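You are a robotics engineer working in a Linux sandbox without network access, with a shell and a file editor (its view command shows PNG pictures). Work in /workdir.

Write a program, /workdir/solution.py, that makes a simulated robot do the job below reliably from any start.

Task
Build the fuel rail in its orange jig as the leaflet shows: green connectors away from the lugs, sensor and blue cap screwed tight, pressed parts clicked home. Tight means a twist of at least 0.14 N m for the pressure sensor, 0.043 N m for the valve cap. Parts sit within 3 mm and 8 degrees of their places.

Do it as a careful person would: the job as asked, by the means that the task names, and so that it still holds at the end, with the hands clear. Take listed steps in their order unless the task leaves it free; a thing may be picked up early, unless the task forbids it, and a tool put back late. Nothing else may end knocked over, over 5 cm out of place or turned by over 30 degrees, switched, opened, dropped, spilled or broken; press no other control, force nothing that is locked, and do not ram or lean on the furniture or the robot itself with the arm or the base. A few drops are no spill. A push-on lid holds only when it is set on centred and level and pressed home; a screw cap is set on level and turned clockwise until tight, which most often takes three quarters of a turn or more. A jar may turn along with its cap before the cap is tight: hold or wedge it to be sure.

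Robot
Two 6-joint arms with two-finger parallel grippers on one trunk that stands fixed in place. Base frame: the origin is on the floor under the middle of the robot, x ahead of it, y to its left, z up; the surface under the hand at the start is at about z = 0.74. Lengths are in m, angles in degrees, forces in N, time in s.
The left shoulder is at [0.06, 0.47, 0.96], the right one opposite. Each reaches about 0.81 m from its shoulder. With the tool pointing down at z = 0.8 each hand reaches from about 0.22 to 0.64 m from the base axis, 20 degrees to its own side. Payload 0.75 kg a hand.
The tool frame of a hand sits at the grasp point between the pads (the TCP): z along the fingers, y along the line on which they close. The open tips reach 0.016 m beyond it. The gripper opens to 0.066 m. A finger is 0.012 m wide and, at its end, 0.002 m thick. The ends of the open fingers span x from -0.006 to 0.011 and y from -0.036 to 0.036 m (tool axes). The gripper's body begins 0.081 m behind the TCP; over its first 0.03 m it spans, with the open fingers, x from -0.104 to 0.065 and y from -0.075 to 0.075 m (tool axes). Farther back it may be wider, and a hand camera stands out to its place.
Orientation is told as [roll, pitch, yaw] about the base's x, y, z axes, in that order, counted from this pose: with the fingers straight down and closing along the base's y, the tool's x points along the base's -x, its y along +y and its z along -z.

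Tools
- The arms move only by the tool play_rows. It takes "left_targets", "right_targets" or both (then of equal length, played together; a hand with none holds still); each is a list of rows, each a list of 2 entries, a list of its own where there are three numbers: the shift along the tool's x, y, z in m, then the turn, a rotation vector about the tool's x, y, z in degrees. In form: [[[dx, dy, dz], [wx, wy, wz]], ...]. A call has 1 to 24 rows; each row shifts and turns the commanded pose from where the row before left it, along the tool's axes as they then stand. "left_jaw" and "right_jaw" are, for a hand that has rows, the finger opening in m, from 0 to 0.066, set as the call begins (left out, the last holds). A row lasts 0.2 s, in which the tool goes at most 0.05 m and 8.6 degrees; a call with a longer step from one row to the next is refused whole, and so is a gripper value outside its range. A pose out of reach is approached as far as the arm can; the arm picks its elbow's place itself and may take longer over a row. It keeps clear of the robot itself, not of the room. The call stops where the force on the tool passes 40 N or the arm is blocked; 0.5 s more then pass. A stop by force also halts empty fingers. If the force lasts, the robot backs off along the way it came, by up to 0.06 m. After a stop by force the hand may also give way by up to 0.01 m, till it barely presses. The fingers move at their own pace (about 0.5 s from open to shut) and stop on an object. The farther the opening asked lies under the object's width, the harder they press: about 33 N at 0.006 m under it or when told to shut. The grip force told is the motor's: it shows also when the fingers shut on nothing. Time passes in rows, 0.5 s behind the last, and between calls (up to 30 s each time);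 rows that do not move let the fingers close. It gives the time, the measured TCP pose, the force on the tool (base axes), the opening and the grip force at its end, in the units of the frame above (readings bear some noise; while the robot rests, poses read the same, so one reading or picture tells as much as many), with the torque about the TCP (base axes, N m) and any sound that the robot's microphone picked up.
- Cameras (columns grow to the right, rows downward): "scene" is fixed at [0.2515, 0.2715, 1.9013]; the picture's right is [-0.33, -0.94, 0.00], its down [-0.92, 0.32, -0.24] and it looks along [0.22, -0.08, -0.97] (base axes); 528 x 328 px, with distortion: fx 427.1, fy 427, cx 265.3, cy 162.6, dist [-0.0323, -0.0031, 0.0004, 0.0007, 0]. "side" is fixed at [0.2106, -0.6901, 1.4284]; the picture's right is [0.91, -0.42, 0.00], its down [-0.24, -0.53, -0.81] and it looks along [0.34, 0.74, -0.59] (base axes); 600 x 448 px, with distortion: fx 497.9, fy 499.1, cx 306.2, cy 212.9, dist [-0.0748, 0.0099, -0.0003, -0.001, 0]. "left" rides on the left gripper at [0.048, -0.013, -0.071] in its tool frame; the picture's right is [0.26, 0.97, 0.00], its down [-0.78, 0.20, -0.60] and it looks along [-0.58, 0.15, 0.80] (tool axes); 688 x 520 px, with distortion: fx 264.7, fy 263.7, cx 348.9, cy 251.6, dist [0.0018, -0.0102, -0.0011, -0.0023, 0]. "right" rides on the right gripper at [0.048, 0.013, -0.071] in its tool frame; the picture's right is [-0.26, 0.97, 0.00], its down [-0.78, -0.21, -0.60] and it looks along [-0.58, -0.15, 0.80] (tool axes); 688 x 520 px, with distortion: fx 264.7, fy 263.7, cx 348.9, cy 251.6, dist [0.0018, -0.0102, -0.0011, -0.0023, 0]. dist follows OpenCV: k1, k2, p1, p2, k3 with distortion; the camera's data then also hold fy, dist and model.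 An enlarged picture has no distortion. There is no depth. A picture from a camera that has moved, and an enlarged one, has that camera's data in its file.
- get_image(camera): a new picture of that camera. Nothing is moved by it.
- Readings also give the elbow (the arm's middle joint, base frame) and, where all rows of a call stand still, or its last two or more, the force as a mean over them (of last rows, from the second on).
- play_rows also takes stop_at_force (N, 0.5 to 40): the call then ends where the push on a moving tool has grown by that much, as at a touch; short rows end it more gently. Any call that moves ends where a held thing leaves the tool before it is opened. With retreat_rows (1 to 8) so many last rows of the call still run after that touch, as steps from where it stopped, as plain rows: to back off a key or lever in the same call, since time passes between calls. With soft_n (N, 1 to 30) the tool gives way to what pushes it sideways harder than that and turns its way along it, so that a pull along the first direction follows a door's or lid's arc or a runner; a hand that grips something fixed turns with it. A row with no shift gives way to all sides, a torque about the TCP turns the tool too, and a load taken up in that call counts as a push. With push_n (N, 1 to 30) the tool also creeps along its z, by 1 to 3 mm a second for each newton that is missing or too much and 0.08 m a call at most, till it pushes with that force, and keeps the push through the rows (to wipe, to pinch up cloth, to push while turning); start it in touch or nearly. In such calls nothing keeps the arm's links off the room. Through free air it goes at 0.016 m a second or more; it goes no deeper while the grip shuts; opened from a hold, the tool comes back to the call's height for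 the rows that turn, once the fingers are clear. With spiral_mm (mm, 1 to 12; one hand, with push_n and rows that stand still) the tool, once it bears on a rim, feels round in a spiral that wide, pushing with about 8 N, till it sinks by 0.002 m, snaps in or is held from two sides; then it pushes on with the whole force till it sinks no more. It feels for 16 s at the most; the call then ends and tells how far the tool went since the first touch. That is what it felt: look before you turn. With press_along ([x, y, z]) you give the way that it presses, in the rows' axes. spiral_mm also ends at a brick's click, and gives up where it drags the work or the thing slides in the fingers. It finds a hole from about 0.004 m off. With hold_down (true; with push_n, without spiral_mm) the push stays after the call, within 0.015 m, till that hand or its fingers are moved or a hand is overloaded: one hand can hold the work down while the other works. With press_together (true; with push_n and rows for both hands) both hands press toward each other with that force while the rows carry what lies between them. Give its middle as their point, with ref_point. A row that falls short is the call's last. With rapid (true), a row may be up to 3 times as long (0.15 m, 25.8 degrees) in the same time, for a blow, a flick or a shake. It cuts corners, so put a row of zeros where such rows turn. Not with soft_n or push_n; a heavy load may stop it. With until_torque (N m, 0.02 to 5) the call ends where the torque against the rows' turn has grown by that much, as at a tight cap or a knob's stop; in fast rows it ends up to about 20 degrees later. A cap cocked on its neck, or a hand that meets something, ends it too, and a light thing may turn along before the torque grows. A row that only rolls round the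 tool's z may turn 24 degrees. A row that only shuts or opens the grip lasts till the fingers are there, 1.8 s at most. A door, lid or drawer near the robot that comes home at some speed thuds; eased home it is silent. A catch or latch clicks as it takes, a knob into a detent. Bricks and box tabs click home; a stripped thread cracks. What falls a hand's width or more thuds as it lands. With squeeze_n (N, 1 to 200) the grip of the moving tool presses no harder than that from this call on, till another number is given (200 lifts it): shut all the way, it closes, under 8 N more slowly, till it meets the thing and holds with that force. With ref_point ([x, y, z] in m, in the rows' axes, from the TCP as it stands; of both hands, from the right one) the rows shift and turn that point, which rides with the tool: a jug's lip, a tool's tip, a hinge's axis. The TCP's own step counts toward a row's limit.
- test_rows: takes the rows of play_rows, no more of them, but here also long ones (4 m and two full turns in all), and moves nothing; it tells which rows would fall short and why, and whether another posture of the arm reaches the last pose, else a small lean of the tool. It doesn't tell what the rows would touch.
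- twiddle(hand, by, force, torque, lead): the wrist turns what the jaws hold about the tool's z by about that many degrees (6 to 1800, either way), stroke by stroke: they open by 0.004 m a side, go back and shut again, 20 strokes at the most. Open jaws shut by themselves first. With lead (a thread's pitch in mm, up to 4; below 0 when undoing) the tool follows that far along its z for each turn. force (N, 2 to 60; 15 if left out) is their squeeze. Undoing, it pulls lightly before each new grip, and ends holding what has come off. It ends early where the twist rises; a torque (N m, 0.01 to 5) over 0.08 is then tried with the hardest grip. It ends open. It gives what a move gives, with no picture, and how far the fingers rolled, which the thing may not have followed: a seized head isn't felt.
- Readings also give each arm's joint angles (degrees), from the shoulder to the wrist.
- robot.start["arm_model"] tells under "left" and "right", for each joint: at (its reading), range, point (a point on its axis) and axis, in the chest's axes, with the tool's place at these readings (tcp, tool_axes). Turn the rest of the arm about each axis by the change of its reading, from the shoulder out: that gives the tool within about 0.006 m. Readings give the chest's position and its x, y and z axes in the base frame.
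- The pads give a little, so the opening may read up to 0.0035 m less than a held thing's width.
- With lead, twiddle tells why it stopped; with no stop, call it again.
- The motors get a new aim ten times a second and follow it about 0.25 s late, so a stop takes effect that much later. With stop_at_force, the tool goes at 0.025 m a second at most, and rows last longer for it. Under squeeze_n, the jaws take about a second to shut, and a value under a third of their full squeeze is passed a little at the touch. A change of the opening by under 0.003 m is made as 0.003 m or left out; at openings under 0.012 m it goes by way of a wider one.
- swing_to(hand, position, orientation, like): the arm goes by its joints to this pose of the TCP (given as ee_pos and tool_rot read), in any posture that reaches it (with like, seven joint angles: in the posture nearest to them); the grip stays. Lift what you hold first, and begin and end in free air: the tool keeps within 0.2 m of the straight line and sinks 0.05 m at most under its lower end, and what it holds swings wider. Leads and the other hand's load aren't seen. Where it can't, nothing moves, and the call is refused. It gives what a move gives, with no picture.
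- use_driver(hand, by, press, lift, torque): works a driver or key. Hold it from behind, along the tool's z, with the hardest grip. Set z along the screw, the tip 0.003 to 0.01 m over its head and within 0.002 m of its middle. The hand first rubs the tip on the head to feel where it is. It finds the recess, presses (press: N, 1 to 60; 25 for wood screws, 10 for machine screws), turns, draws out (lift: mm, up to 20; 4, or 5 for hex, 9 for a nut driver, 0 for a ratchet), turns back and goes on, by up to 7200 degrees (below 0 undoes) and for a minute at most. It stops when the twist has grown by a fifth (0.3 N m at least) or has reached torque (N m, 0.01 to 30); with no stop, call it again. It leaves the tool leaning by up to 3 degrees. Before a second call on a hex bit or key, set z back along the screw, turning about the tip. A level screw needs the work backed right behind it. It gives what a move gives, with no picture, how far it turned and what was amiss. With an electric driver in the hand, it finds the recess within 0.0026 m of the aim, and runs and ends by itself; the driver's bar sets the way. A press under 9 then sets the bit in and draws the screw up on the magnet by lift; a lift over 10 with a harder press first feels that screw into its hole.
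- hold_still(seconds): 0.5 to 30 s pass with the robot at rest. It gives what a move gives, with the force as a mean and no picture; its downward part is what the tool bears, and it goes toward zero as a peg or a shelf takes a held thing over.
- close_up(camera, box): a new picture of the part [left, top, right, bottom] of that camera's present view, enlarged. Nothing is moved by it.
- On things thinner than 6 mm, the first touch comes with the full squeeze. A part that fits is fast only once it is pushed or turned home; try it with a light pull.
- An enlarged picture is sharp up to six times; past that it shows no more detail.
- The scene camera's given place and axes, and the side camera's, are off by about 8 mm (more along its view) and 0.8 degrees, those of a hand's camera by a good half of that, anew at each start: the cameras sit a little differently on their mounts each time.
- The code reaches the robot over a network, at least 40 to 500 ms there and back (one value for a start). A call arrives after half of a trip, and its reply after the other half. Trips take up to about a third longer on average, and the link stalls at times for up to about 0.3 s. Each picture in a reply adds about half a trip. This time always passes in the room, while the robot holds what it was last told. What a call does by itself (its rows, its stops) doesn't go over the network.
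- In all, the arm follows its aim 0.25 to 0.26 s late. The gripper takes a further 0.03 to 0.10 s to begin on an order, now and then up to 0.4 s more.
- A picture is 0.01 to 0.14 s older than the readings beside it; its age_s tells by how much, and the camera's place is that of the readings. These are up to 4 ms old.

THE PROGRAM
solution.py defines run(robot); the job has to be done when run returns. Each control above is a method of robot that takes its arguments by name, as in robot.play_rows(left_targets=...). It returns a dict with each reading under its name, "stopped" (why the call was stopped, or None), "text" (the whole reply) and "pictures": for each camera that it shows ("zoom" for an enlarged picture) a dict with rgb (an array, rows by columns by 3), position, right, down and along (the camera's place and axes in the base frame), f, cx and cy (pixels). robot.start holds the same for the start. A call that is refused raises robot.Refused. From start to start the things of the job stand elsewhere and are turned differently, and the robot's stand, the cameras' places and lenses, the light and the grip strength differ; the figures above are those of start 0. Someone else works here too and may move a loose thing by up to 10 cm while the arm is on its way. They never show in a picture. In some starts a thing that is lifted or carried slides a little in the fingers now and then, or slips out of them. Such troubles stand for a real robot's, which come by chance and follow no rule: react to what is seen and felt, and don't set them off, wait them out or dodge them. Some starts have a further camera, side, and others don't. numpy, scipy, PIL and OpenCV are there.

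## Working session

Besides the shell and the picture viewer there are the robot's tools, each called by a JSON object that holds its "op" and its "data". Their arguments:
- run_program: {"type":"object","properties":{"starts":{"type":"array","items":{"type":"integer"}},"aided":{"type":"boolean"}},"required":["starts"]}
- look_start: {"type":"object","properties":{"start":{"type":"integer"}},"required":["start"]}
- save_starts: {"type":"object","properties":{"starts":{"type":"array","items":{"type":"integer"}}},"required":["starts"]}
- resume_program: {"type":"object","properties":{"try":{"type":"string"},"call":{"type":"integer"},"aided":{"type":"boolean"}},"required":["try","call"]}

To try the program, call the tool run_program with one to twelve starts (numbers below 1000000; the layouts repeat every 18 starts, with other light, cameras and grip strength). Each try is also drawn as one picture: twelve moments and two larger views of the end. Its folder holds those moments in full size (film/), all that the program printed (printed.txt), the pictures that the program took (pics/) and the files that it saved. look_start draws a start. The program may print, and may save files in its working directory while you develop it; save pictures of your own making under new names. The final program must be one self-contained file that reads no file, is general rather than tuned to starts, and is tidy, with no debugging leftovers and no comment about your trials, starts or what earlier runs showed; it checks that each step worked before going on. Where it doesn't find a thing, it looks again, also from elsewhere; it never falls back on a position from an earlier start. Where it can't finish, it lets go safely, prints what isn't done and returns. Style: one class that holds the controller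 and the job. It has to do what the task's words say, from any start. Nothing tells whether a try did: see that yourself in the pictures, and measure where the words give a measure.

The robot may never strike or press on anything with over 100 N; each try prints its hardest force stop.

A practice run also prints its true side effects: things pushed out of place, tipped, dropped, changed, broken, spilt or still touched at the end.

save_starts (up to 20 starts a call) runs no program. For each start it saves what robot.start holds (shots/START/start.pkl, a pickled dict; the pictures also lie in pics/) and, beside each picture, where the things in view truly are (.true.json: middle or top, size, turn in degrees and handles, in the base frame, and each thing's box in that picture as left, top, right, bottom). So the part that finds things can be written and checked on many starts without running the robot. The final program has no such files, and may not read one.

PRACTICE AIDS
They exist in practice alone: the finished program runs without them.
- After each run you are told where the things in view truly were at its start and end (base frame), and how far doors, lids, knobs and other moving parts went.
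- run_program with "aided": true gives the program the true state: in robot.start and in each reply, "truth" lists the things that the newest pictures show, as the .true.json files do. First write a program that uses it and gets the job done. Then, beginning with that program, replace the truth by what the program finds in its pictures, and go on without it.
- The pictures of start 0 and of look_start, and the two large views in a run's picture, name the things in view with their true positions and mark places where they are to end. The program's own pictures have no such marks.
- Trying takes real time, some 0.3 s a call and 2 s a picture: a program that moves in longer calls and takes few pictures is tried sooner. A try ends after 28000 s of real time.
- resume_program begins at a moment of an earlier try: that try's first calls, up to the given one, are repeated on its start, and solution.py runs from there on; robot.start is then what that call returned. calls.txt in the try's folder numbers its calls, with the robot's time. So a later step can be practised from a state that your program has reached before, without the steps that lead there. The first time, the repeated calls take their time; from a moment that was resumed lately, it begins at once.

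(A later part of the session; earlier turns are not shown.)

{"op": "run_program", "data": {"starts": [300,301,302,303,304,305,306,307,308,309,310,311]}}

```text
start 300: the program ran to its end; ended at 1943 s after 1038 calls; force stops 1, the hardest at 40 N; side effects: none; picture: runs/064_start300/film.png
truly, at the start (base frame, m): fuel rail middle [0.604, -0.041, 0.769], turned -89.0 degrees; cushion ring middle [0.587, 0.258, 0.745], turned 170.0 degrees; nozzle cap middle [0.452, 0.23, 0.749], turned -80.0 degrees; cushion ring middle [0.69, 0.294, 0.745], turned 36.0 degrees; nozzle cap middle [0.553, 0.092, 0.749], turned -19.0 degrees; cushion ring middle [0.403, 0.02, 0.745], turned 127.0 degrees; nozzle cap middle [0.651, 0.192, 0.749], turned -110.0 degrees; cushion ring middle [0.257, 0.033, 0.745], turned -80.0 degrees; nozzle cap middle [0.321, 0.355, 0.749], turned 42.0 degrees; fuel injector middle [0.454, 0.31, 0.748], turned -120.0 degrees; fuel injector middle [0.377, 0.211, 0.749], turned 146.0 degrees; fuel injector middle [0.538, 0.046, 0.748], turned 169.0 degrees; fuel injector middle [0.46, 0.127, 0.753], turned 80.0 degrees; pressure sensor middle [0.498, -0.134, 0.76], turned 26.0 degrees; pulse damper middle [0.418, -0.461, 0.756], turned -67.0 degrees; mounting bush middle [0.588, -0.446, 0.749], turned 79.0 degrees
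truly, at the end (base frame, m): fuel rail middle [0.469, -0.1, 0.795], turned -90.0 degrees; cushion ring middle [0.455, 0.039, 0.847], turned 126.0 degrees; nozzle cap middle [0.454, 0.04, 0.861], turned -35.0 degrees; cushion ring middle [0.455, -0.147, 0.847], turned -72.0 degrees; nozzle cap middle [0.455, -0.147, 0.861], turned -78.0 degrees; cushion ring middle [0.455, -0.239, 0.847], turned 89.0 degrees; nozzle cap middle [0.455, -0.24, 0.861], turned -170.0 degrees; cushion ring middle [0.455, -0.054, 0.847], turned -148.0 degrees; nozzle cap middle [0.455, -0.054, 0.861], turned -49.0 degrees; fuel injector middle [0.445, 0.039, 0.826], turned -90.0 degrees; fuel injector middle [0.446, -0.054, 0.826], turned -91.0 degrees; fuel injector middle [0.446, -0.24, 0.826], turned -90.0 degrees; fuel injector middle [0.446, -0.147, 0.826], turned -90.0 degrees; pressure sensor middle [0.455, -0.1, 0.808], turned 89.0 degrees; pulse damper middle [0.455, -0.193, 0.801], turned -36.0 degrees; mounting bush middle [0.481, -0.193, 0.779], turned -146.0 degrees
The fuel rail is built.

start 301: the program ran to its end; ended at 1963 s after 1012 calls; force stops 0; side effects: none; picture: runs/064_start301/film.png
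truly, at the start (base frame, m): fuel rail middle [0.581, -0.111, 0.769], turned 80.0 degrees; cushion ring middle [0.556, 0.353, 0.745], turned 108.0 degrees; nozzle cap middle [0.329, 0.05, 0.749], turned 34.0 degrees; nozzle cap middle [0.603, 0.271, 0.749], turned 86.0 degrees; cushion ring middle [0.356, 0.194, 0.745], turned -29.0 degrees; nozzle cap middle [0.53, 0.179, 0.749], turned 140.0 degrees; cushion ring middle [0.479, 0.256, 0.745], turned 130.0 degrees; nozzle cap middle [0.635, 0.182, 0.749], turned -46.0 degrees; fuel injector middle [0.39, -0.031, 0.75], turned -154.0 degrees; fuel injector middle [0.464, 0.196, 0.758], turned 94.0 degrees; fuel injector middle [0.31, 0.233, 0.748], turned 33.0 degrees; fuel injector middle [0.383, 0.334, 0.748], turned 115.0 degrees; pressure sensor middle [0.559, -0.557, 0.752], turned 66.0 degrees; pulse damper middle [0.494, -0.591, 0.756], turned 129.0 degrees; mounting bush middle [0.451, -0.479, 0.749], turned 2.0 degrees; mounting bush middle [0.56, -0.494, 0.749], turned -47.0 degrees
truly, at the end (base frame, m): fuel rail middle [0.468, -0.151, 0.795], turned -90.0 degrees; cushion ring middle [0.455, -0.011, 0.847], turned 109.0 degrees; nozzle cap middle [0.455, -0.011, 0.861], turned 34.0 degrees; cushion ring middle [0.455, -0.104, 0.847], turned -139.0 degrees; nozzle cap middle [0.455, -0.197, 0.861], turned 42.0 degrees; cushion ring middle [0.454, -0.29, 0.847], turned -74.0 degrees; nozzle cap middle [0.455, -0.104, 0.861], turned 107.0 degrees; cushion ring middle [0.455, -0.197, 0.847], turned 112.0 degrees; nozzle cap middle [0.454, -0.29, 0.861], turned -124.0 degrees; fuel injector middle [0.445, -0.29, 0.826], turned -90.0 degrees; fuel injector middle [0.445, -0.104, 0.826], turned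 -90.0 degrees; fuel injector middle [0.445, -0.197, 0.826], turned -90.0 degrees; fuel injector middle [0.445, -0.011, 0.826], turned -90.0 degrees; pressure sensor middle [0.455, -0.151, 0.808], turned -43.0 degrees; pulse damper middle [0.455, -0.244, 0.801], turned -166.0 degrees; mounting bush middle [0.481, -0.244, 0.779], turned 180.0 degrees
The fuel rail is built.

start 302: the program ran to its end; ended at 2396 s after 1072 calls; force stops 0; side effects: none; picture: runs/064_start302/film.png
truly, at the start (base frame, m): fuel rail middle [0.638, -0.203, 0.769], turned -94.0 degrees; cushion ring middle [0.384, 0.18, 0.745], turned -18.0 degrees; nozzle cap middle [0.481, 0.243, 0.749], turned 131.0 degrees; cushion ring middle [0.624, 0.169, 0.745], turned -86.0 degrees; nozzle cap middle [0.601, 0.322, 0.749], turned 91.0 degrees; cushion ring middle [0.522, 0.034, 0.745], turned -59.0 degrees; nozzle cap middle [0.254, -0.096, 0.749], turned 140.0 degrees; cushion ring middle [0.55, 0.208, 0.745], turned -138.0 degrees; nozzle cap middle [0.331, -0.047, 0.749], turned 87.0 degrees; fuel injector middle [0.405, -0.078, 0.748], turned -82.0 degrees; fuel injector middle [0.391, -0.23, 0.748], turned -62.0 degrees; fuel injector middle [0.725, 0.227, 0.748], turned -143.0 degrees; fuel injector middle [0.534, -0.059, 0.756], turned -163.0 degrees; pressure sensor middle [0.49, -0.592, 0.752], turned -24.0 degrees; pulse damper middle [0.662, -0.436, 0.756], turned -94.0 degrees; mounting bush middle [0.44, -0.572, 0.749], turned 24.0 degrees
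truly, at the end (base frame, m): fuel rail middle [0.518, -0.2, 0.795], turned -90.0 degrees; cushion ring middle [0.504, -0.061, 0.847], turned -63.0 degrees; nozzle cap middle [0.504, -0.247, 0.861], turned 120.0 degrees; cushion ring middle [0.505, -0.247, 0.847], turned -150.0 degrees; nozzle cap middle [0.504, -0.34, 0.861], turned 7.0 degrees; cushion ring middle [0.504, -0.34, 0.847], turned -78.0 degrees; nozzle cap middle [0.504, -0.154, 0.861], turned 80.0 degrees; cushion ring middle [0.505, -0.153, 0.847], turned 150.0 degrees; nozzle cap middle [0.504, -0.061, 0.861], turned 71.0 degrees; fuel injector middle [0.495, -0.154, 0.826], turned -88.0 degrees; fuel injector middle [0.495, -0.247, 0.826], turned -89.0 degrees; fuel injector middle [0.495, -0.34, 0.826], turned -90.0 degrees; fuel injector middle [0.495, -0.061, 0.826], turned -91.0 degrees; pressure sensor middle [0.505, -0.2, 0.808], turned 79.0 degrees; pulse damper middle [0.505, -0.293, 0.801], turned -49.0 degrees; mounting bush middle [0.531, -0.107, 0.779], turned 167.0 degrees
The fuel rail is built.

start 303: the program ran to its end; ended at 1733 s after 941 calls; force stops 0; side effects: none; picture: runs/064_start303/film.png
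truly, at the start (base frame, m): fuel rail middle [0.617, 0.099, 0.769], turned -89.0 degrees; cushion ring middle [0.293, 0.447, 0.745], turned -150.0 degrees; nozzle cap middle [0.599, 0.48, 0.749], turned 71.0 degrees; cushion ring middle [0.503, 0.539, 0.745], turned -99.0 degrees; nozzle cap middle [0.594, 0.334, 0.749], turned -24.0 degrees; cushion ring middle [0.587, 0.594, 0.745], turned -10.0 degrees; nozzle cap middle [0.306, 0.491, 0.749], turned -63.0 degrees; cushion ring middle [0.692, 0.559, 0.745], turned -36.0 degrees; nozzle cap middle [0.316, 0.349, 0.749], turned 14.0 degrees; fuel injector middle [0.43, 0.348, 0.756], turned -21.0 degrees; fuel injector middle [0.516, 0.348, 0.755], turned -17.0 degrees; fuel injector middle [0.677, 0.517, 0.748], turned -60.0 degrees; fuel injector middle [0.517, 0.199, 0.755], turned 3.0 degrees; pressure sensor middle [0.375, -0.124, 0.752], turned 149.0 degrees; pulse damper middle [0.657, -0.217, 0.756], turned -116.0 degrees; mounting bush middle [0.416, 0.158, 0.757], turned 56.0 degrees
truly, at the end (base frame, m): fuel rail middle [0.468, 0.151, 0.795], turned -90.0 degrees; cushion ring middle [0.455, 0.104, 0.847], turned -149.0 degrees; nozzle cap middle [0.455, 0.104, 0.861], turned 69.0 degrees; cushion ring middle [0.454, 0.197, 0.847], turned -113.0 degrees; nozzle cap middle [0.455, 0.29, 0.861], turned -24.0 degrees; cushion ring middle [0.455, 0.29, 0.847], turned -15.0 degrees; nozzle cap middle [0.455, 0.011, 0.861], turned -19.0 degrees; cushion ring middle [0.455, 0.011, 0.847], turned -96.0 degrees; nozzle cap middle [0.455, 0.197, 0.861], turned -3.0 degrees; fuel injector middle [0.445, 0.197, 0.826], turned -89.0 degrees; fuel injector middle [0.445, 0.29, 0.826], turned -90.0 degrees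; fuel injector middle [0.445, 0.104, 0.826], turned -90.0 degrees; fuel injector middle [0.445, 0.011, 0.826], turned -90.0 degrees; pressure sensor middle [0.455, 0.151, 0.808], turned 168.0 degrees; pulse damper middle [0.455, 0.058, 0.801], turned 47.0 degrees; mounting bush middle [0.481, 0.058, 0.779], turned -53.0 degrees
The fuel rail is built.

start 304: the program ran to its end; ended at 2056 s after 987 calls; force stops 0; side effects: none; picture: runs/064_start304/film.png
truly, at the start (base frame, m): fuel rail middle [0.608, -0.188, 0.769], turned -88.0 degrees; cushion ring middle [0.669, 0.199, 0.745], turned -151.0 degrees; nozzle cap middle [0.551, 0.028, 0.749], turned -4.0 degrees; cushion ring middle [0.375, 0.163, 0.745], turned 105.0 degrees; nozzle cap middle [0.288, 0.213, 0.749], turned 156.0 degrees; cushion ring middle [0.53, -0.104, 0.745], turned 89.0 degrees; nozzle cap middle [0.433, 0.033, 0.749], turned 139.0 degrees; cushion ring middle [0.437, 0.173, 0.745], turned -125.0 degrees; nozzle cap middle [0.408, -0.033, 0.749], turned 18.0 degrees; fuel injector middle [0.688, 0.107, 0.748], turned -15.0 degrees; fuel injector middle [0.613, 0.154, 0.748], turned 103.0 degrees; fuel injector middle [0.496, -0.23, 0.756], turned -80.0 degrees; fuel injector middle [0.356, -0.143, 0.748], turned -178.0 degrees; pressure sensor middle [0.572, -0.556, 0.752], turned -16.0 degrees; pulse damper middle [0.631, -0.576, 0.756], turned 58.0 degrees; mounting bush middle [0.554, -0.443, 0.749], turned -11.0 degrees
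truly, at the end (base frame, m): fuel rail middle [0.468, -0.201, 0.795], turned -90.0 degrees; cushion ring middle [0.455, -0.061, 0.847], turned 32.0 degrees; nozzle cap middle [0.455, -0.247, 0.861], turned -50.0 degrees; cushion ring middle [0.455, -0.247, 0.847], turned 28.0 degrees; nozzle cap middle [0.455, -0.061, 0.861], turned 156.0 degrees; cushion ring middle [0.455, -0.154, 0.847], turned 29.0 degrees; nozzle cap middle [0.455, -0.154, 0.861], turned 125.0 degrees; cushion ring middle [0.455, -0.34, 0.847], turned 153.0 degrees; nozzle cap middle [0.455, -0.341, 0.861], turned -27.0 degrees; fuel injector middle [0.445, -0.34, 0.826], turned -90.0 degrees; fuel injector middle [0.445, -0.154, 0.826], turned -90.0 degrees; fuel injector middle [0.445, -0.061, 0.826], turned -90.0 degrees; fuel injector middle [0.445, -0.247, 0.826], turned -90.0 degrees; pressure sensor middle [0.455, -0.201, 0.808], turned 79.0 degrees; pulse damper middle [0.455, -0.294, 0.801], turned 148.0 degrees; mounting bush middle [0.481, -0.108, 0.779], turned 30.0 degrees
The fuel rail is built.

start 305: the program ran to its end; ended at 2099 s after 979 calls; force stops 0; side effects: none; picture: runs/064_start305/film.png
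truly, at the start (base frame, m): fuel rail middle [0.577, -0.203, 0.769], turned -90.0 degrees; cushion ring middle [0.685, 0.115, 0.745], turned 50.0 degrees; nozzle cap middle [0.26, 0.094, 0.749], turned -35.0 degrees; cushion ring middle [0.63, 0.05, 0.745], turned 94.0 degrees; nozzle cap middle [0.617, 0.093, 0.749], turned 5.0 degrees; cushion ring middle [0.306, -0.116, 0.745], turned 105.0 degrees; nozzle cap middle [0.337, 0.234, 0.749], turned 55.0 degrees; cushion ring middle [0.574, 0.348, 0.745], turned 130.0 degrees; nozzle cap middle [0.294, 0.267, 0.749], turned 42.0 degrees; fuel injector middle [0.637, 0.183, 0.751], turned 96.0 degrees; fuel injector middle [0.626, 0.38, 0.748], turned -8.0 degrees; fuel injector middle [0.519, 0.03, 0.756], turned 54.0 degrees; fuel injector middle [0.531, 0.271, 0.748], turned 104.0 degrees; pressure sensor middle [0.591, -0.499, 0.752], turned -72.0 degrees; pulse damper middle [0.407, -0.303, 0.756], turned -140.0 degrees; mounting bush middle [0.473, -0.573, 0.749], turned 139.0 degrees
truly, at the end (base frame, m): fuel rail middle [0.468, -0.151, 0.795], turned -90.0 degrees; cushion ring middle [0.454, -0.29, 0.847], turned -12.0 degrees; nozzle cap middle [0.455, -0.011, 0.861], turned -80.0 degrees; cushion ring middle [0.455, -0.197, 0.847], turned 45.0 degrees; nozzle cap middle [0.455, -0.104, 0.861], turned -9.0 degrees; cushion ring middle [0.455, -0.011, 0.847], turned 117.0 degrees; nozzle cap middle [0.455, -0.197, 0.861], turned -37.0 degrees; cushion ring middle [0.455, -0.104, 0.847], turned 42.0 degrees; nozzle cap middle [0.455, -0.29, 0.861], turned 11.0 degrees; fuel injector middle [0.445, -0.29, 0.826], turned -89.0 degrees; fuel injector middle [0.445, -0.011, 0.826], turned -90.0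 degrees; fuel injector middle [0.445, -0.197, 0.826], turned -90.0 degrees; fuel injector middle [0.445, -0.104, 0.826], turned -90.0 degrees; pressure sensor middle [0.455, -0.151, 0.808], turned 106.0 degrees; pulse damper middle [0.455, -0.244, 0.801], turned -141.0 degrees; mounting bush middle [0.481, -0.058, 0.779], turned -145.0 degrees
The fuel rail is built.

start 306: the program ran to its end; ended at 1723 s after 911 calls; force stops 1, the hardest at 40 N; side effects: none; picture: runs/064_start306/film.png
truly, at the start (base frame, m): fuel rail middle [0.651, 0.078, 0.769], turned -92.0 degrees; cushion ring middle [0.419, 0.633, 0.745], turned -69.0 degrees; nozzle cap middle [0.299, 0.193, 0.749], turned 174.0 degrees; cushion ring middle [0.304, 0.501, 0.745], turned -59.0 degrees; nozzle cap middle [0.716, 0.389, 0.749], turned -104.0 degrees; cushion ring middle [0.407, 0.38, 0.745], turned 162.0 degrees; nozzle cap middle [0.467, 0.475, 0.749], turned -146.0 degrees; cushion ring middle [0.359, 0.268, 0.745], turned 109.0 degrees; nozzle cap middle [0.678, 0.458, 0.749], turned 116.0 degrees; fuel injector middle [0.4, 0.185, 0.748], turned 147.0 degrees; fuel injector middle [0.495, 0.054, 0.756], turned 116.0 degrees; fuel injector middle [0.598, 0.461, 0.748], turned 35.0 degrees; fuel injector middle [0.419, 0.126, 0.748], turned -84.0 degrees; pressure sensor middle [0.621, -0.342, 0.752], turned -95.0 degrees; pulse damper middle [0.577, 0.14, 0.756], turned -104.0 degrees; mounting bush middle [0.612, -0.294, 0.749], turned -178.0 degrees
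truly, at the end (base frame, m): fuel rail middle [0.518, 0.101, 0.795], turned -90.0 degrees; cushion ring middle [0.506, 0.24, 0.847], turned -109.0 degrees; nozzle cap middle [0.505, 0.24, 0.861], turned -141.0 degrees; cushion ring middle [0.505, -0.039, 0.847], turned -135.0 degrees; nozzle cap middle [0.505, -0.039, 0.861], turned -150.0 degrees; cushion ring middle [0.505, 0.054, 0.847], turned -154.0 degrees; nozzle cap middle [0.505, 0.147, 0.861], turned -131.0 degrees; cushion ring middle [0.505, 0.147, 0.847], turned 164.0 degrees; nozzle cap middle [0.504, 0.054, 0.861], turned 69.0 degrees; fuel injector middle [0.496, 0.147, 0.826], turned -90.0 degrees; fuel injector middle [0.496, 0.24, 0.826], turned -90.0 degrees; fuel injector middle [0.495, 0.054, 0.826], turned -90.0 degrees; fuel injector middle [0.495, -0.039, 0.826], turned -90.0 degrees; pressure sensor middle [0.505, 0.101, 0.808], turned -2.0 degrees; pulse damper middle [0.505, 0.008, 0.801], turned -77.0 degrees; mounting bush middle [0.531, 0.008, 0.779], turned -151.0 degrees
The fuel rail is built.

start 307: the program ran to its end; ended at 1929 s after 979 calls; force stops 1, the hardest at 40 N; side effects: none; picture: runs/064_start307/film.png
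truly, at the start (base frame, m): fuel rail middle [0.61, -0.099, 0.769], turned -85.0 degrees; cushion ring middle [0.706, 0.337, 0.745], turned 21.0 degrees; nozzle cap middle [0.316, 0.298, 0.749], turned 48.0 degrees; cushion ring middle [0.346, 0.007, 0.745], turned -109.0 degrees; nozzle cap middle [0.442, 0.09, 0.749], turned 139.0 degrees; cushion ring middle [0.473, 0.275, 0.745], turned -174.0 degrees; nozzle cap middle [0.379, 0.223, 0.749], turned -84.0 degrees; cushion ring middle [0.601, 0.365, 0.745], turned -126.0 degrees; nozzle cap middle [0.578, 0.132, 0.749], turned 121.0 degrees; fuel injector middle [0.669, 0.139, 0.748], turned 49.0 degrees; fuel injector middle [0.652, 0.227, 0.751], turned 93.0 degrees; fuel injector middle [0.463, 0.396, 0.748], turned 53.0 degrees; fuel injector middle [0.615, 0.357, 0.756], turned -25.0 degrees; pressure sensor middle [0.456, -0.051, 0.755], turned 135.0 degrees; pulse damper middle [0.386, -0.077, 0.756], turned 119.0 degrees; mounting bush middle [0.468, -0.105, 0.757], turned -45.0 degrees
truly, at the end (base frame, m): fuel rail middle [0.518, -0.1, 0.795], turned -90.0 degrees; cushion ring middle [0.505, -0.24, 0.847], turned -53.0 degrees; nozzle cap middle [0.505, -0.054, 0.861], turned -28.0 degrees; cushion ring middle [0.505, -0.054, 0.847], turned -135.0 degrees; nozzle cap middle [0.506, -0.24, 0.861], turned 125.0 degrees; cushion ring middle [0.505, -0.147, 0.847], turned 78.0 degrees; nozzle cap middle [0.506, -0.147, 0.861], turned -172.0 degrees; cushion ring middle [0.504, 0.039, 0.847], turned -147.0 degrees; nozzle cap middle [0.505, 0.039, 0.861], turned 108.0 degrees; fuel injector middle [0.496, -0.147, 0.826], turned -90.0 degrees; fuel injector middle [0.496, -0.24, 0.826], turned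 -89.0 degrees; fuel injector middle [0.495, 0.039, 0.826], turned -91.0 degrees; fuel injector middle [0.495, -0.054, 0.826], turned -90.0 degrees; pressure sensor middle [0.505, -0.1, 0.808], turned -179.0 degrees; pulse damper middle [0.505, -0.193, 0.801], turned 119.0 degrees; mounting bush middle [0.531, -0.007, 0.779], turned 99.0 degrees
The fuel rail is built.

start 308: the program ran to its end; ended at 1955 s after 937 calls; force stops 0; side effects: none; picture: runs/064_start308/film.png
truly, at the start (base frame, m): fuel rail middle [0.322, -0.128, 0.769], turned 83.0 degrees; cushion ring middle [0.51, 0.439, 0.745], turned 75.0 degrees; nozzle cap middle [0.483, 0.305, 0.749], turned 152.0 degrees; cushion ring middle [0.376, 0.104, 0.745], turned 160.0 degrees; nozzle cap middle [0.544, 0.284, 0.749], turned 179.0 degrees; cushion ring middle [0.568, 0.39, 0.745], turned 162.0 degrees; nozzle cap middle [0.396, 0.183, 0.749], turned 133.0 degrees; cushion ring middle [0.647, 0.279, 0.745], turned -80.0 degrees; nozzle cap middle [0.616, 0.357, 0.749], turned 0.0 degrees; fuel injector middle [0.477, -0.069, 0.756], turned -174.0 degrees; fuel injector middle [0.46, 0.432, 0.748], turned -29.0 degrees; fuel injector middle [0.32, 0.215, 0.748], turned -167.0 degrees; fuel injector middle [0.521, 0.069, 0.754], turned -6.0 degrees; pressure sensor middle [0.512, -0.226, 0.76], turned 141.0 degrees; pulse damper middle [0.707, -0.382, 0.756], turned 86.0 degrees; mounting bush middle [0.462, 0.002, 0.757], turned -146.0 degrees
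truly, at the end (base frame, m): fuel rail middle [0.468, -0.05, 0.795], turned -90.0 degrees; cushion ring middle [0.455, 0.09, 0.847], turned 79.0 degrees; nozzle cap middle [0.455, -0.19, 0.861], turned 107.0 degrees; cushion ring middle [0.455, -0.096, 0.847], turned 147.0 degrees; nozzle cap middle [0.455, -0.096, 0.861], turned 160.0 degrees; cushion ring middle [0.455, -0.004, 0.847], turned 134.0 degrees; nozzle cap middle [0.454, 0.09, 0.861], turned 178.0 degrees; cushion ring middle [0.455, -0.189, 0.847], turned -138.0 degrees; nozzle cap middle [0.455, -0.003, 0.861], turned -30.0 degrees; fuel injector middle [0.445, 0.09, 0.826], turned -90.0 degrees; fuel injector middle [0.445, -0.003, 0.826], turned -90.0 degrees; fuel injector middle [0.445, -0.096, 0.826], turned -90.0 degrees; fuel injector middle [0.445, -0.189, 0.826], turned -90.0 degrees; pressure sensor middle [0.455, -0.05, 0.808], turned -120.0 degrees; pulse damper middle [0.455, -0.143, 0.801], turned 93.0 degrees; mounting bush middle [0.481, -0.143, 0.779], turned -151.0 degrees
The fuel rail is built.

start 309: the program ran to its end; ended at 1894 s after 995 calls; force stops 0; side effects: none; picture: runs/064_start309/film.png
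truly, at the start (base frame, m): fuel rail middle [0.6, -0.098, 0.769], turned -94.0 degrees; cushion ring middle [0.288, 0.003, 0.745], turned -7.0 degrees; nozzle cap middle [0.495, 0.335, 0.749], turned 33.0 degrees; cushion ring middle [0.606, 0.287, 0.745], turned 96.0 degrees; nozzle cap middle [0.672, 0.248, 0.749], turned -31.0 degrees; cushion ring middle [0.339, 0.253, 0.745], turned 99.0 degrees; nozzle cap middle [0.273, 0.2, 0.749], turned 138.0 degrees; cushion ring middle [0.515, 0.184, 0.745], turned 116.0 degrees; nozzle cap middle [0.428, 0.228, 0.749], turned 83.0 degrees; fuel injector middle [0.648, 0.18, 0.752], turned 78.0 degrees; fuel injector middle [0.437, -0.097, 0.756], turned -75.0 degrees; fuel injector middle [0.433, 0.084, 0.751], turned 7.0 degrees; fuel injector middle [0.719, 0.275, 0.748], turned 103.0 degrees; pressure sensor middle [0.513, -0.614, 0.752], turned 62.0 degrees; pulse damper middle [0.358, -0.392, 0.756], turned -143.0 degrees; mounting bush middle [0.553, -0.268, 0.749], turned 152.0 degrees
truly, at the end (base frame, m): fuel rail middle [0.469, -0.15, 0.795], turned -90.0 degrees; cushion ring middle [0.455, -0.011, 0.847], turned -28.0 degrees; nozzle cap middle [0.456, -0.011, 0.861], turned -27.0 degrees; cushion ring middle [0.455, -0.289, 0.847], turned -9.0 degrees; nozzle cap middle [0.455, -0.29, 0.861], turned -95.0 degrees; cushion ring middle [0.455, -0.197, 0.847], turned 75.0 degrees; nozzle cap middle [0.455, -0.104, 0.861], turned 20.0 degrees; cushion ring middle [0.456, -0.104, 0.847], turned 82.0 degrees; nozzle cap middle [0.455, -0.197, 0.861], turned 22.0 degrees; fuel injector middle [0.446, -0.104, 0.826], turned -90.0 degrees; fuel injector middle [0.446, -0.01, 0.826], turned -91.0 degrees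; fuel injector middle [0.446, -0.197, 0.826], turned -90.0 degrees; fuel injector middle [0.445, -0.29, 0.826], turned -90.0 degrees; pressure sensor middle [0.455, -0.15, 0.808], turned -41.0 degrees; pulse damper middle [0.455, -0.243, 0.801], turned -159.0 degrees; mounting bush middle [0.481, -0.243, 0.779], turned -103.0 degrees
The fuel rail is built.

start 310: the program ran to its end; ended at 1701 s after 812 calls; force stops 0; side effects: rail injector2 on the floor; picture: runs/064_start310/film.png
truly, at the start (base frame, m): fuel rail middle [0.588, -0.15, 0.769], turned -90.0 degrees; cushion ring middle [0.614, 0.252, 0.745], turned -27.0 degrees; nozzle cap middle [0.392, 0.042, 0.749], turned -83.0 degrees; cushion ring middle [0.442, 0.302, 0.745], turned -33.0 degrees; nozzle cap middle [0.53, 0.056, 0.749], turned -133.0 degrees; cushion ring middle [0.534, -0.204, 0.745], turned 10.0 degrees; nozzle cap middle [0.341, -0.085, 0.749], turned 35.0 degrees; cushion ring middle [0.68, 0.161, 0.745], turned 154.0 degrees; nozzle cap middle [0.278, 0.077, 0.749], turned 150.0 degrees; fuel injector middle [0.442, 0.06, 0.759], turned 87.0 degrees; fuel injector middle [0.689, 0.31, 0.748], turned -67.0 degrees; fuel injector middle [0.511, 0.279, 0.748], turned 56.0 degrees; fuel injector middle [0.675, 0.135, 0.748], turned 25.0 degrees; pressure sensor middle [0.491, -0.322, 0.76], turned -10.0 degrees; pulse damper middle [0.66, -0.423, 0.756], turned 160.0 degrees; mounting bush middle [0.448, -0.55, 0.749], turned 71.0 degrees
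truly, at the end (base frame, m): fuel rail middle [0.468, -0.151, 0.795], turned -90.0 degrees; cushion ring middle [0.614, 0.252, 0.745], turned -27.0 degrees; nozzle cap middle [0.392, 0.042, 0.749], turned -83.0 degrees; cushion ring middle [0.442, 0.302, 0.745], turned -33.0 degrees; nozzle cap middle [0.53, 0.056, 0.749], turned -133.0 degrees; cushion ring middle [0.534, -0.204, 0.745], turned 10.0 degrees; nozzle cap middle [0.341, -0.085, 0.749], turned 35.0 degrees; cushion ring middle [0.68, 0.161, 0.745], turned 154.0 degrees; nozzle cap middle [0.197, 0.078, 0.749], turned 149.0 degrees; fuel injector middle [0.445, -0.104, 0.826], turned -90.0 degrees; fuel injector middle [0.789, 1.167, 0.008], turned -144.0 degrees; fuel injector middle [0.445, -0.011, 0.826], turned -91.0 degrees; fuel injector middle [0.446, -0.197, 0.826], turned -89.0 degrees; pressure sensor middle [0.455, -0.151, 0.808], turned 91.0 degrees; pulse damper middle [0.455, -0.244, 0.801], turned -170.0 degrees; mounting bush middle [0.481, -0.058, 0.779], turned -176.0 degrees
Not done: injector, ring, ring, ring, ring, nozzle cap, nozzle cap, nozzle cap, nozzle cap.

start 311: the program ran to its end; ended at 1948 s after 951 calls; force stops 0; side effects: none; picture: runs/064_start311/film.png
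truly, at the start (base frame, m): fuel rail middle [0.66, 0.145, 0.769], turned -89.0 degrees; cushion ring middle [0.346, 0.193, 0.745], turned 117.0 degrees; nozzle cap middle [0.361, 0.453, 0.749], turned 93.0 degrees; cushion ring middle [0.284, 0.482, 0.745], turned 124.0 degrees; nozzle cap middle [0.427, 0.256, 0.749], turned -19.0 degrees; cushion ring middle [0.574, 0.038, 0.745], turned 4.0 degrees; nozzle cap middle [0.602, 0.254, 0.749], turned -172.0 degrees; cushion ring middle [0.378, 0.522, 0.745], turned 110.0 degrees; nozzle cap middle [0.526, 0.34, 0.749], turned -120.0 degrees; fuel injector middle [0.615, 0.446, 0.748], turned 127.0 degrees; fuel injector middle [0.613, 0.497, 0.748], turned -67.0 degrees; fuel injector middle [0.701, 0.544, 0.748], turned -60.0 degrees; fuel injector middle [0.699, 0.404, 0.751], turned 28.0 degrees; pressure sensor middle [0.41, 0.036, 0.752], turned -100.0 degrees; pulse damper middle [0.553, -0.059, 0.764], turned 43.0 degrees; mounting bush middle [0.421, -0.111, 0.749], turned 61.0 degrees
truly, at the end (base frame, m): fuel rail middle [0.518, 0.1, 0.795], turned -90.0 degrees; cushion ring middle [0.505, 0.239, 0.847], turned 162.0 degrees; nozzle cap middle [0.505, 0.146, 0.861], turned 139.0 degrees; cushion ring middle [0.505, 0.053, 0.847], turned 166.0 degrees; nozzle cap middle [0.505, -0.04, 0.861], turned -55.0 degrees; cushion ring middle [0.504, -0.04, 0.847], turned -26.0 degrees; nozzle cap middle [0.504, 0.054, 0.861], turned -159.0 degrees; cushion ring middle [0.505, 0.147, 0.847], turned 117.0 degrees; nozzle cap middle [0.505, 0.239, 0.861], turned -114.0 degrees; fuel injector middle [0.495, 0.146, 0.826], turned -90.0 degrees; fuel injector middle [0.495, 0.239, 0.826], turned -91.0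 degrees; fuel injector middle [0.495, 0.053, 0.826], turned -91.0 degrees; fuel injector middle [0.495, -0.04, 0.826], turned -89.0 degrees; pressure sensor middle [0.505, 0.1, 0.808], turned 15.0 degrees; pulse damper middle [0.505, 0.007, 0.801], turned 73.0 degrees; mounting bush middle [0.531, 0.007, 0.779], turned -168.0 degrees
The fuel rail is built.
```

```bash
cd /workdir && for d in runs/064_*; do echo "== $d"; cat $d/printed.txt | cut -c1-200 | tail -5; tail -1 $d/calls.txt | cut -c1-100; done
```

```text
== runs/064_start300
The fuel rail is built.
1037 1943.4 s play_rows
== runs/064_start301
The fuel rail is built.
1012 1962.7 s play_rows
== runs/064_start302
The fuel rail is built.
1070 2396.0 s play_rows
== runs/064_start303
The fuel rail is built.
941 1733.2 s play_rows
== runs/064_start304
The fuel rail is built.
987 2056.0 s play_rows
== runs/064_start305
The fuel rail is built.
979 2098.7 s play_rows
== runs/064_start306
The fuel rail is built.
911 1723.2 s play_rows
== runs/064_start307
The fuel rail is built.
979 1929.0 s play_rows
== runs/064_start308
The fuel rail is built.
937 1954.8 s play_rows
== runs/064_start309
The fuel rail is built.
994 1894.2 s play_rows
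== runs/064_start310
Not done: injector, ring, ring, ring, ring, nozzle cap, nozzle cap, nozzle cap, nozzle cap.
811 1700.7 s play_rows
== runs/064_start311
The fuel rail is built.
950 1947.5 s play_rows
```

View /workdir/runs/064_start310/film.png

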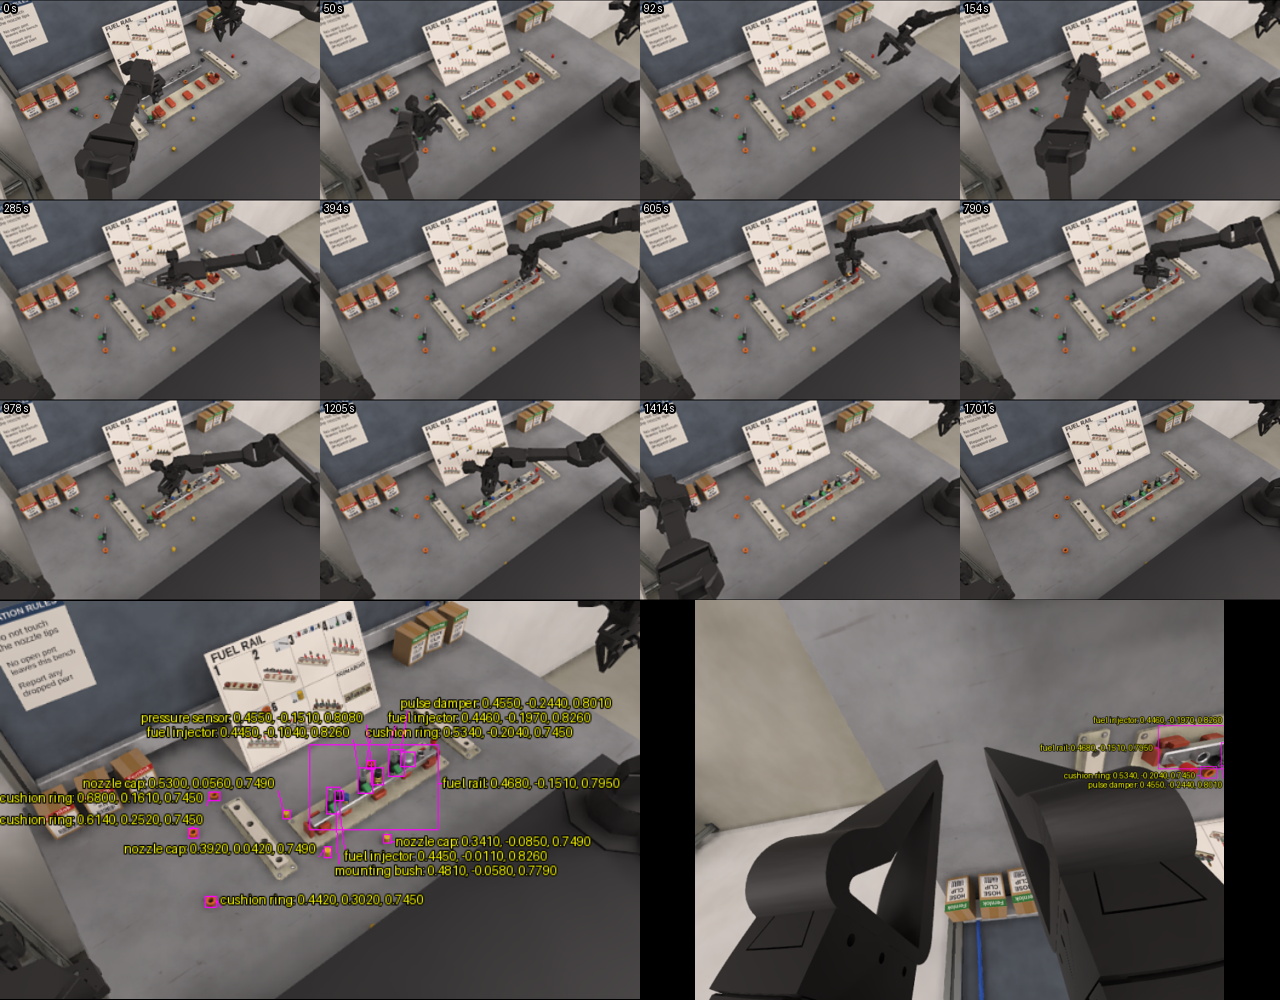

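```bash
cd /workdir/runs/064_start310 && ls | head; ls film; ls pics | wc -l; ls pics | tail -5; head -3 calls.txt; awk '{print $4}' calls.txt | sort | uniq -c; grep -n twiddle calls.txt | head -20
```

```text
calls.txt
film
film.png
pics
printed.txt
solution.py
00_0s.png
01_50s.png
02_92s.png
03_154s.png
04_285s.png
05_394s.png
06_605s.png
07_790s.png
08_978s.png
09_1205s.png
10_1414s.png
11_1701s.png
458
871_zoom.png
873_zoom.json
873_zoom.png
874_zoom.json
874_zoom.png
1 0.9 s swing_to
2 2.0 s swing_to
3 5.4 s play_rows
    225 close_up
    507 play_rows
     79 swing_to
```

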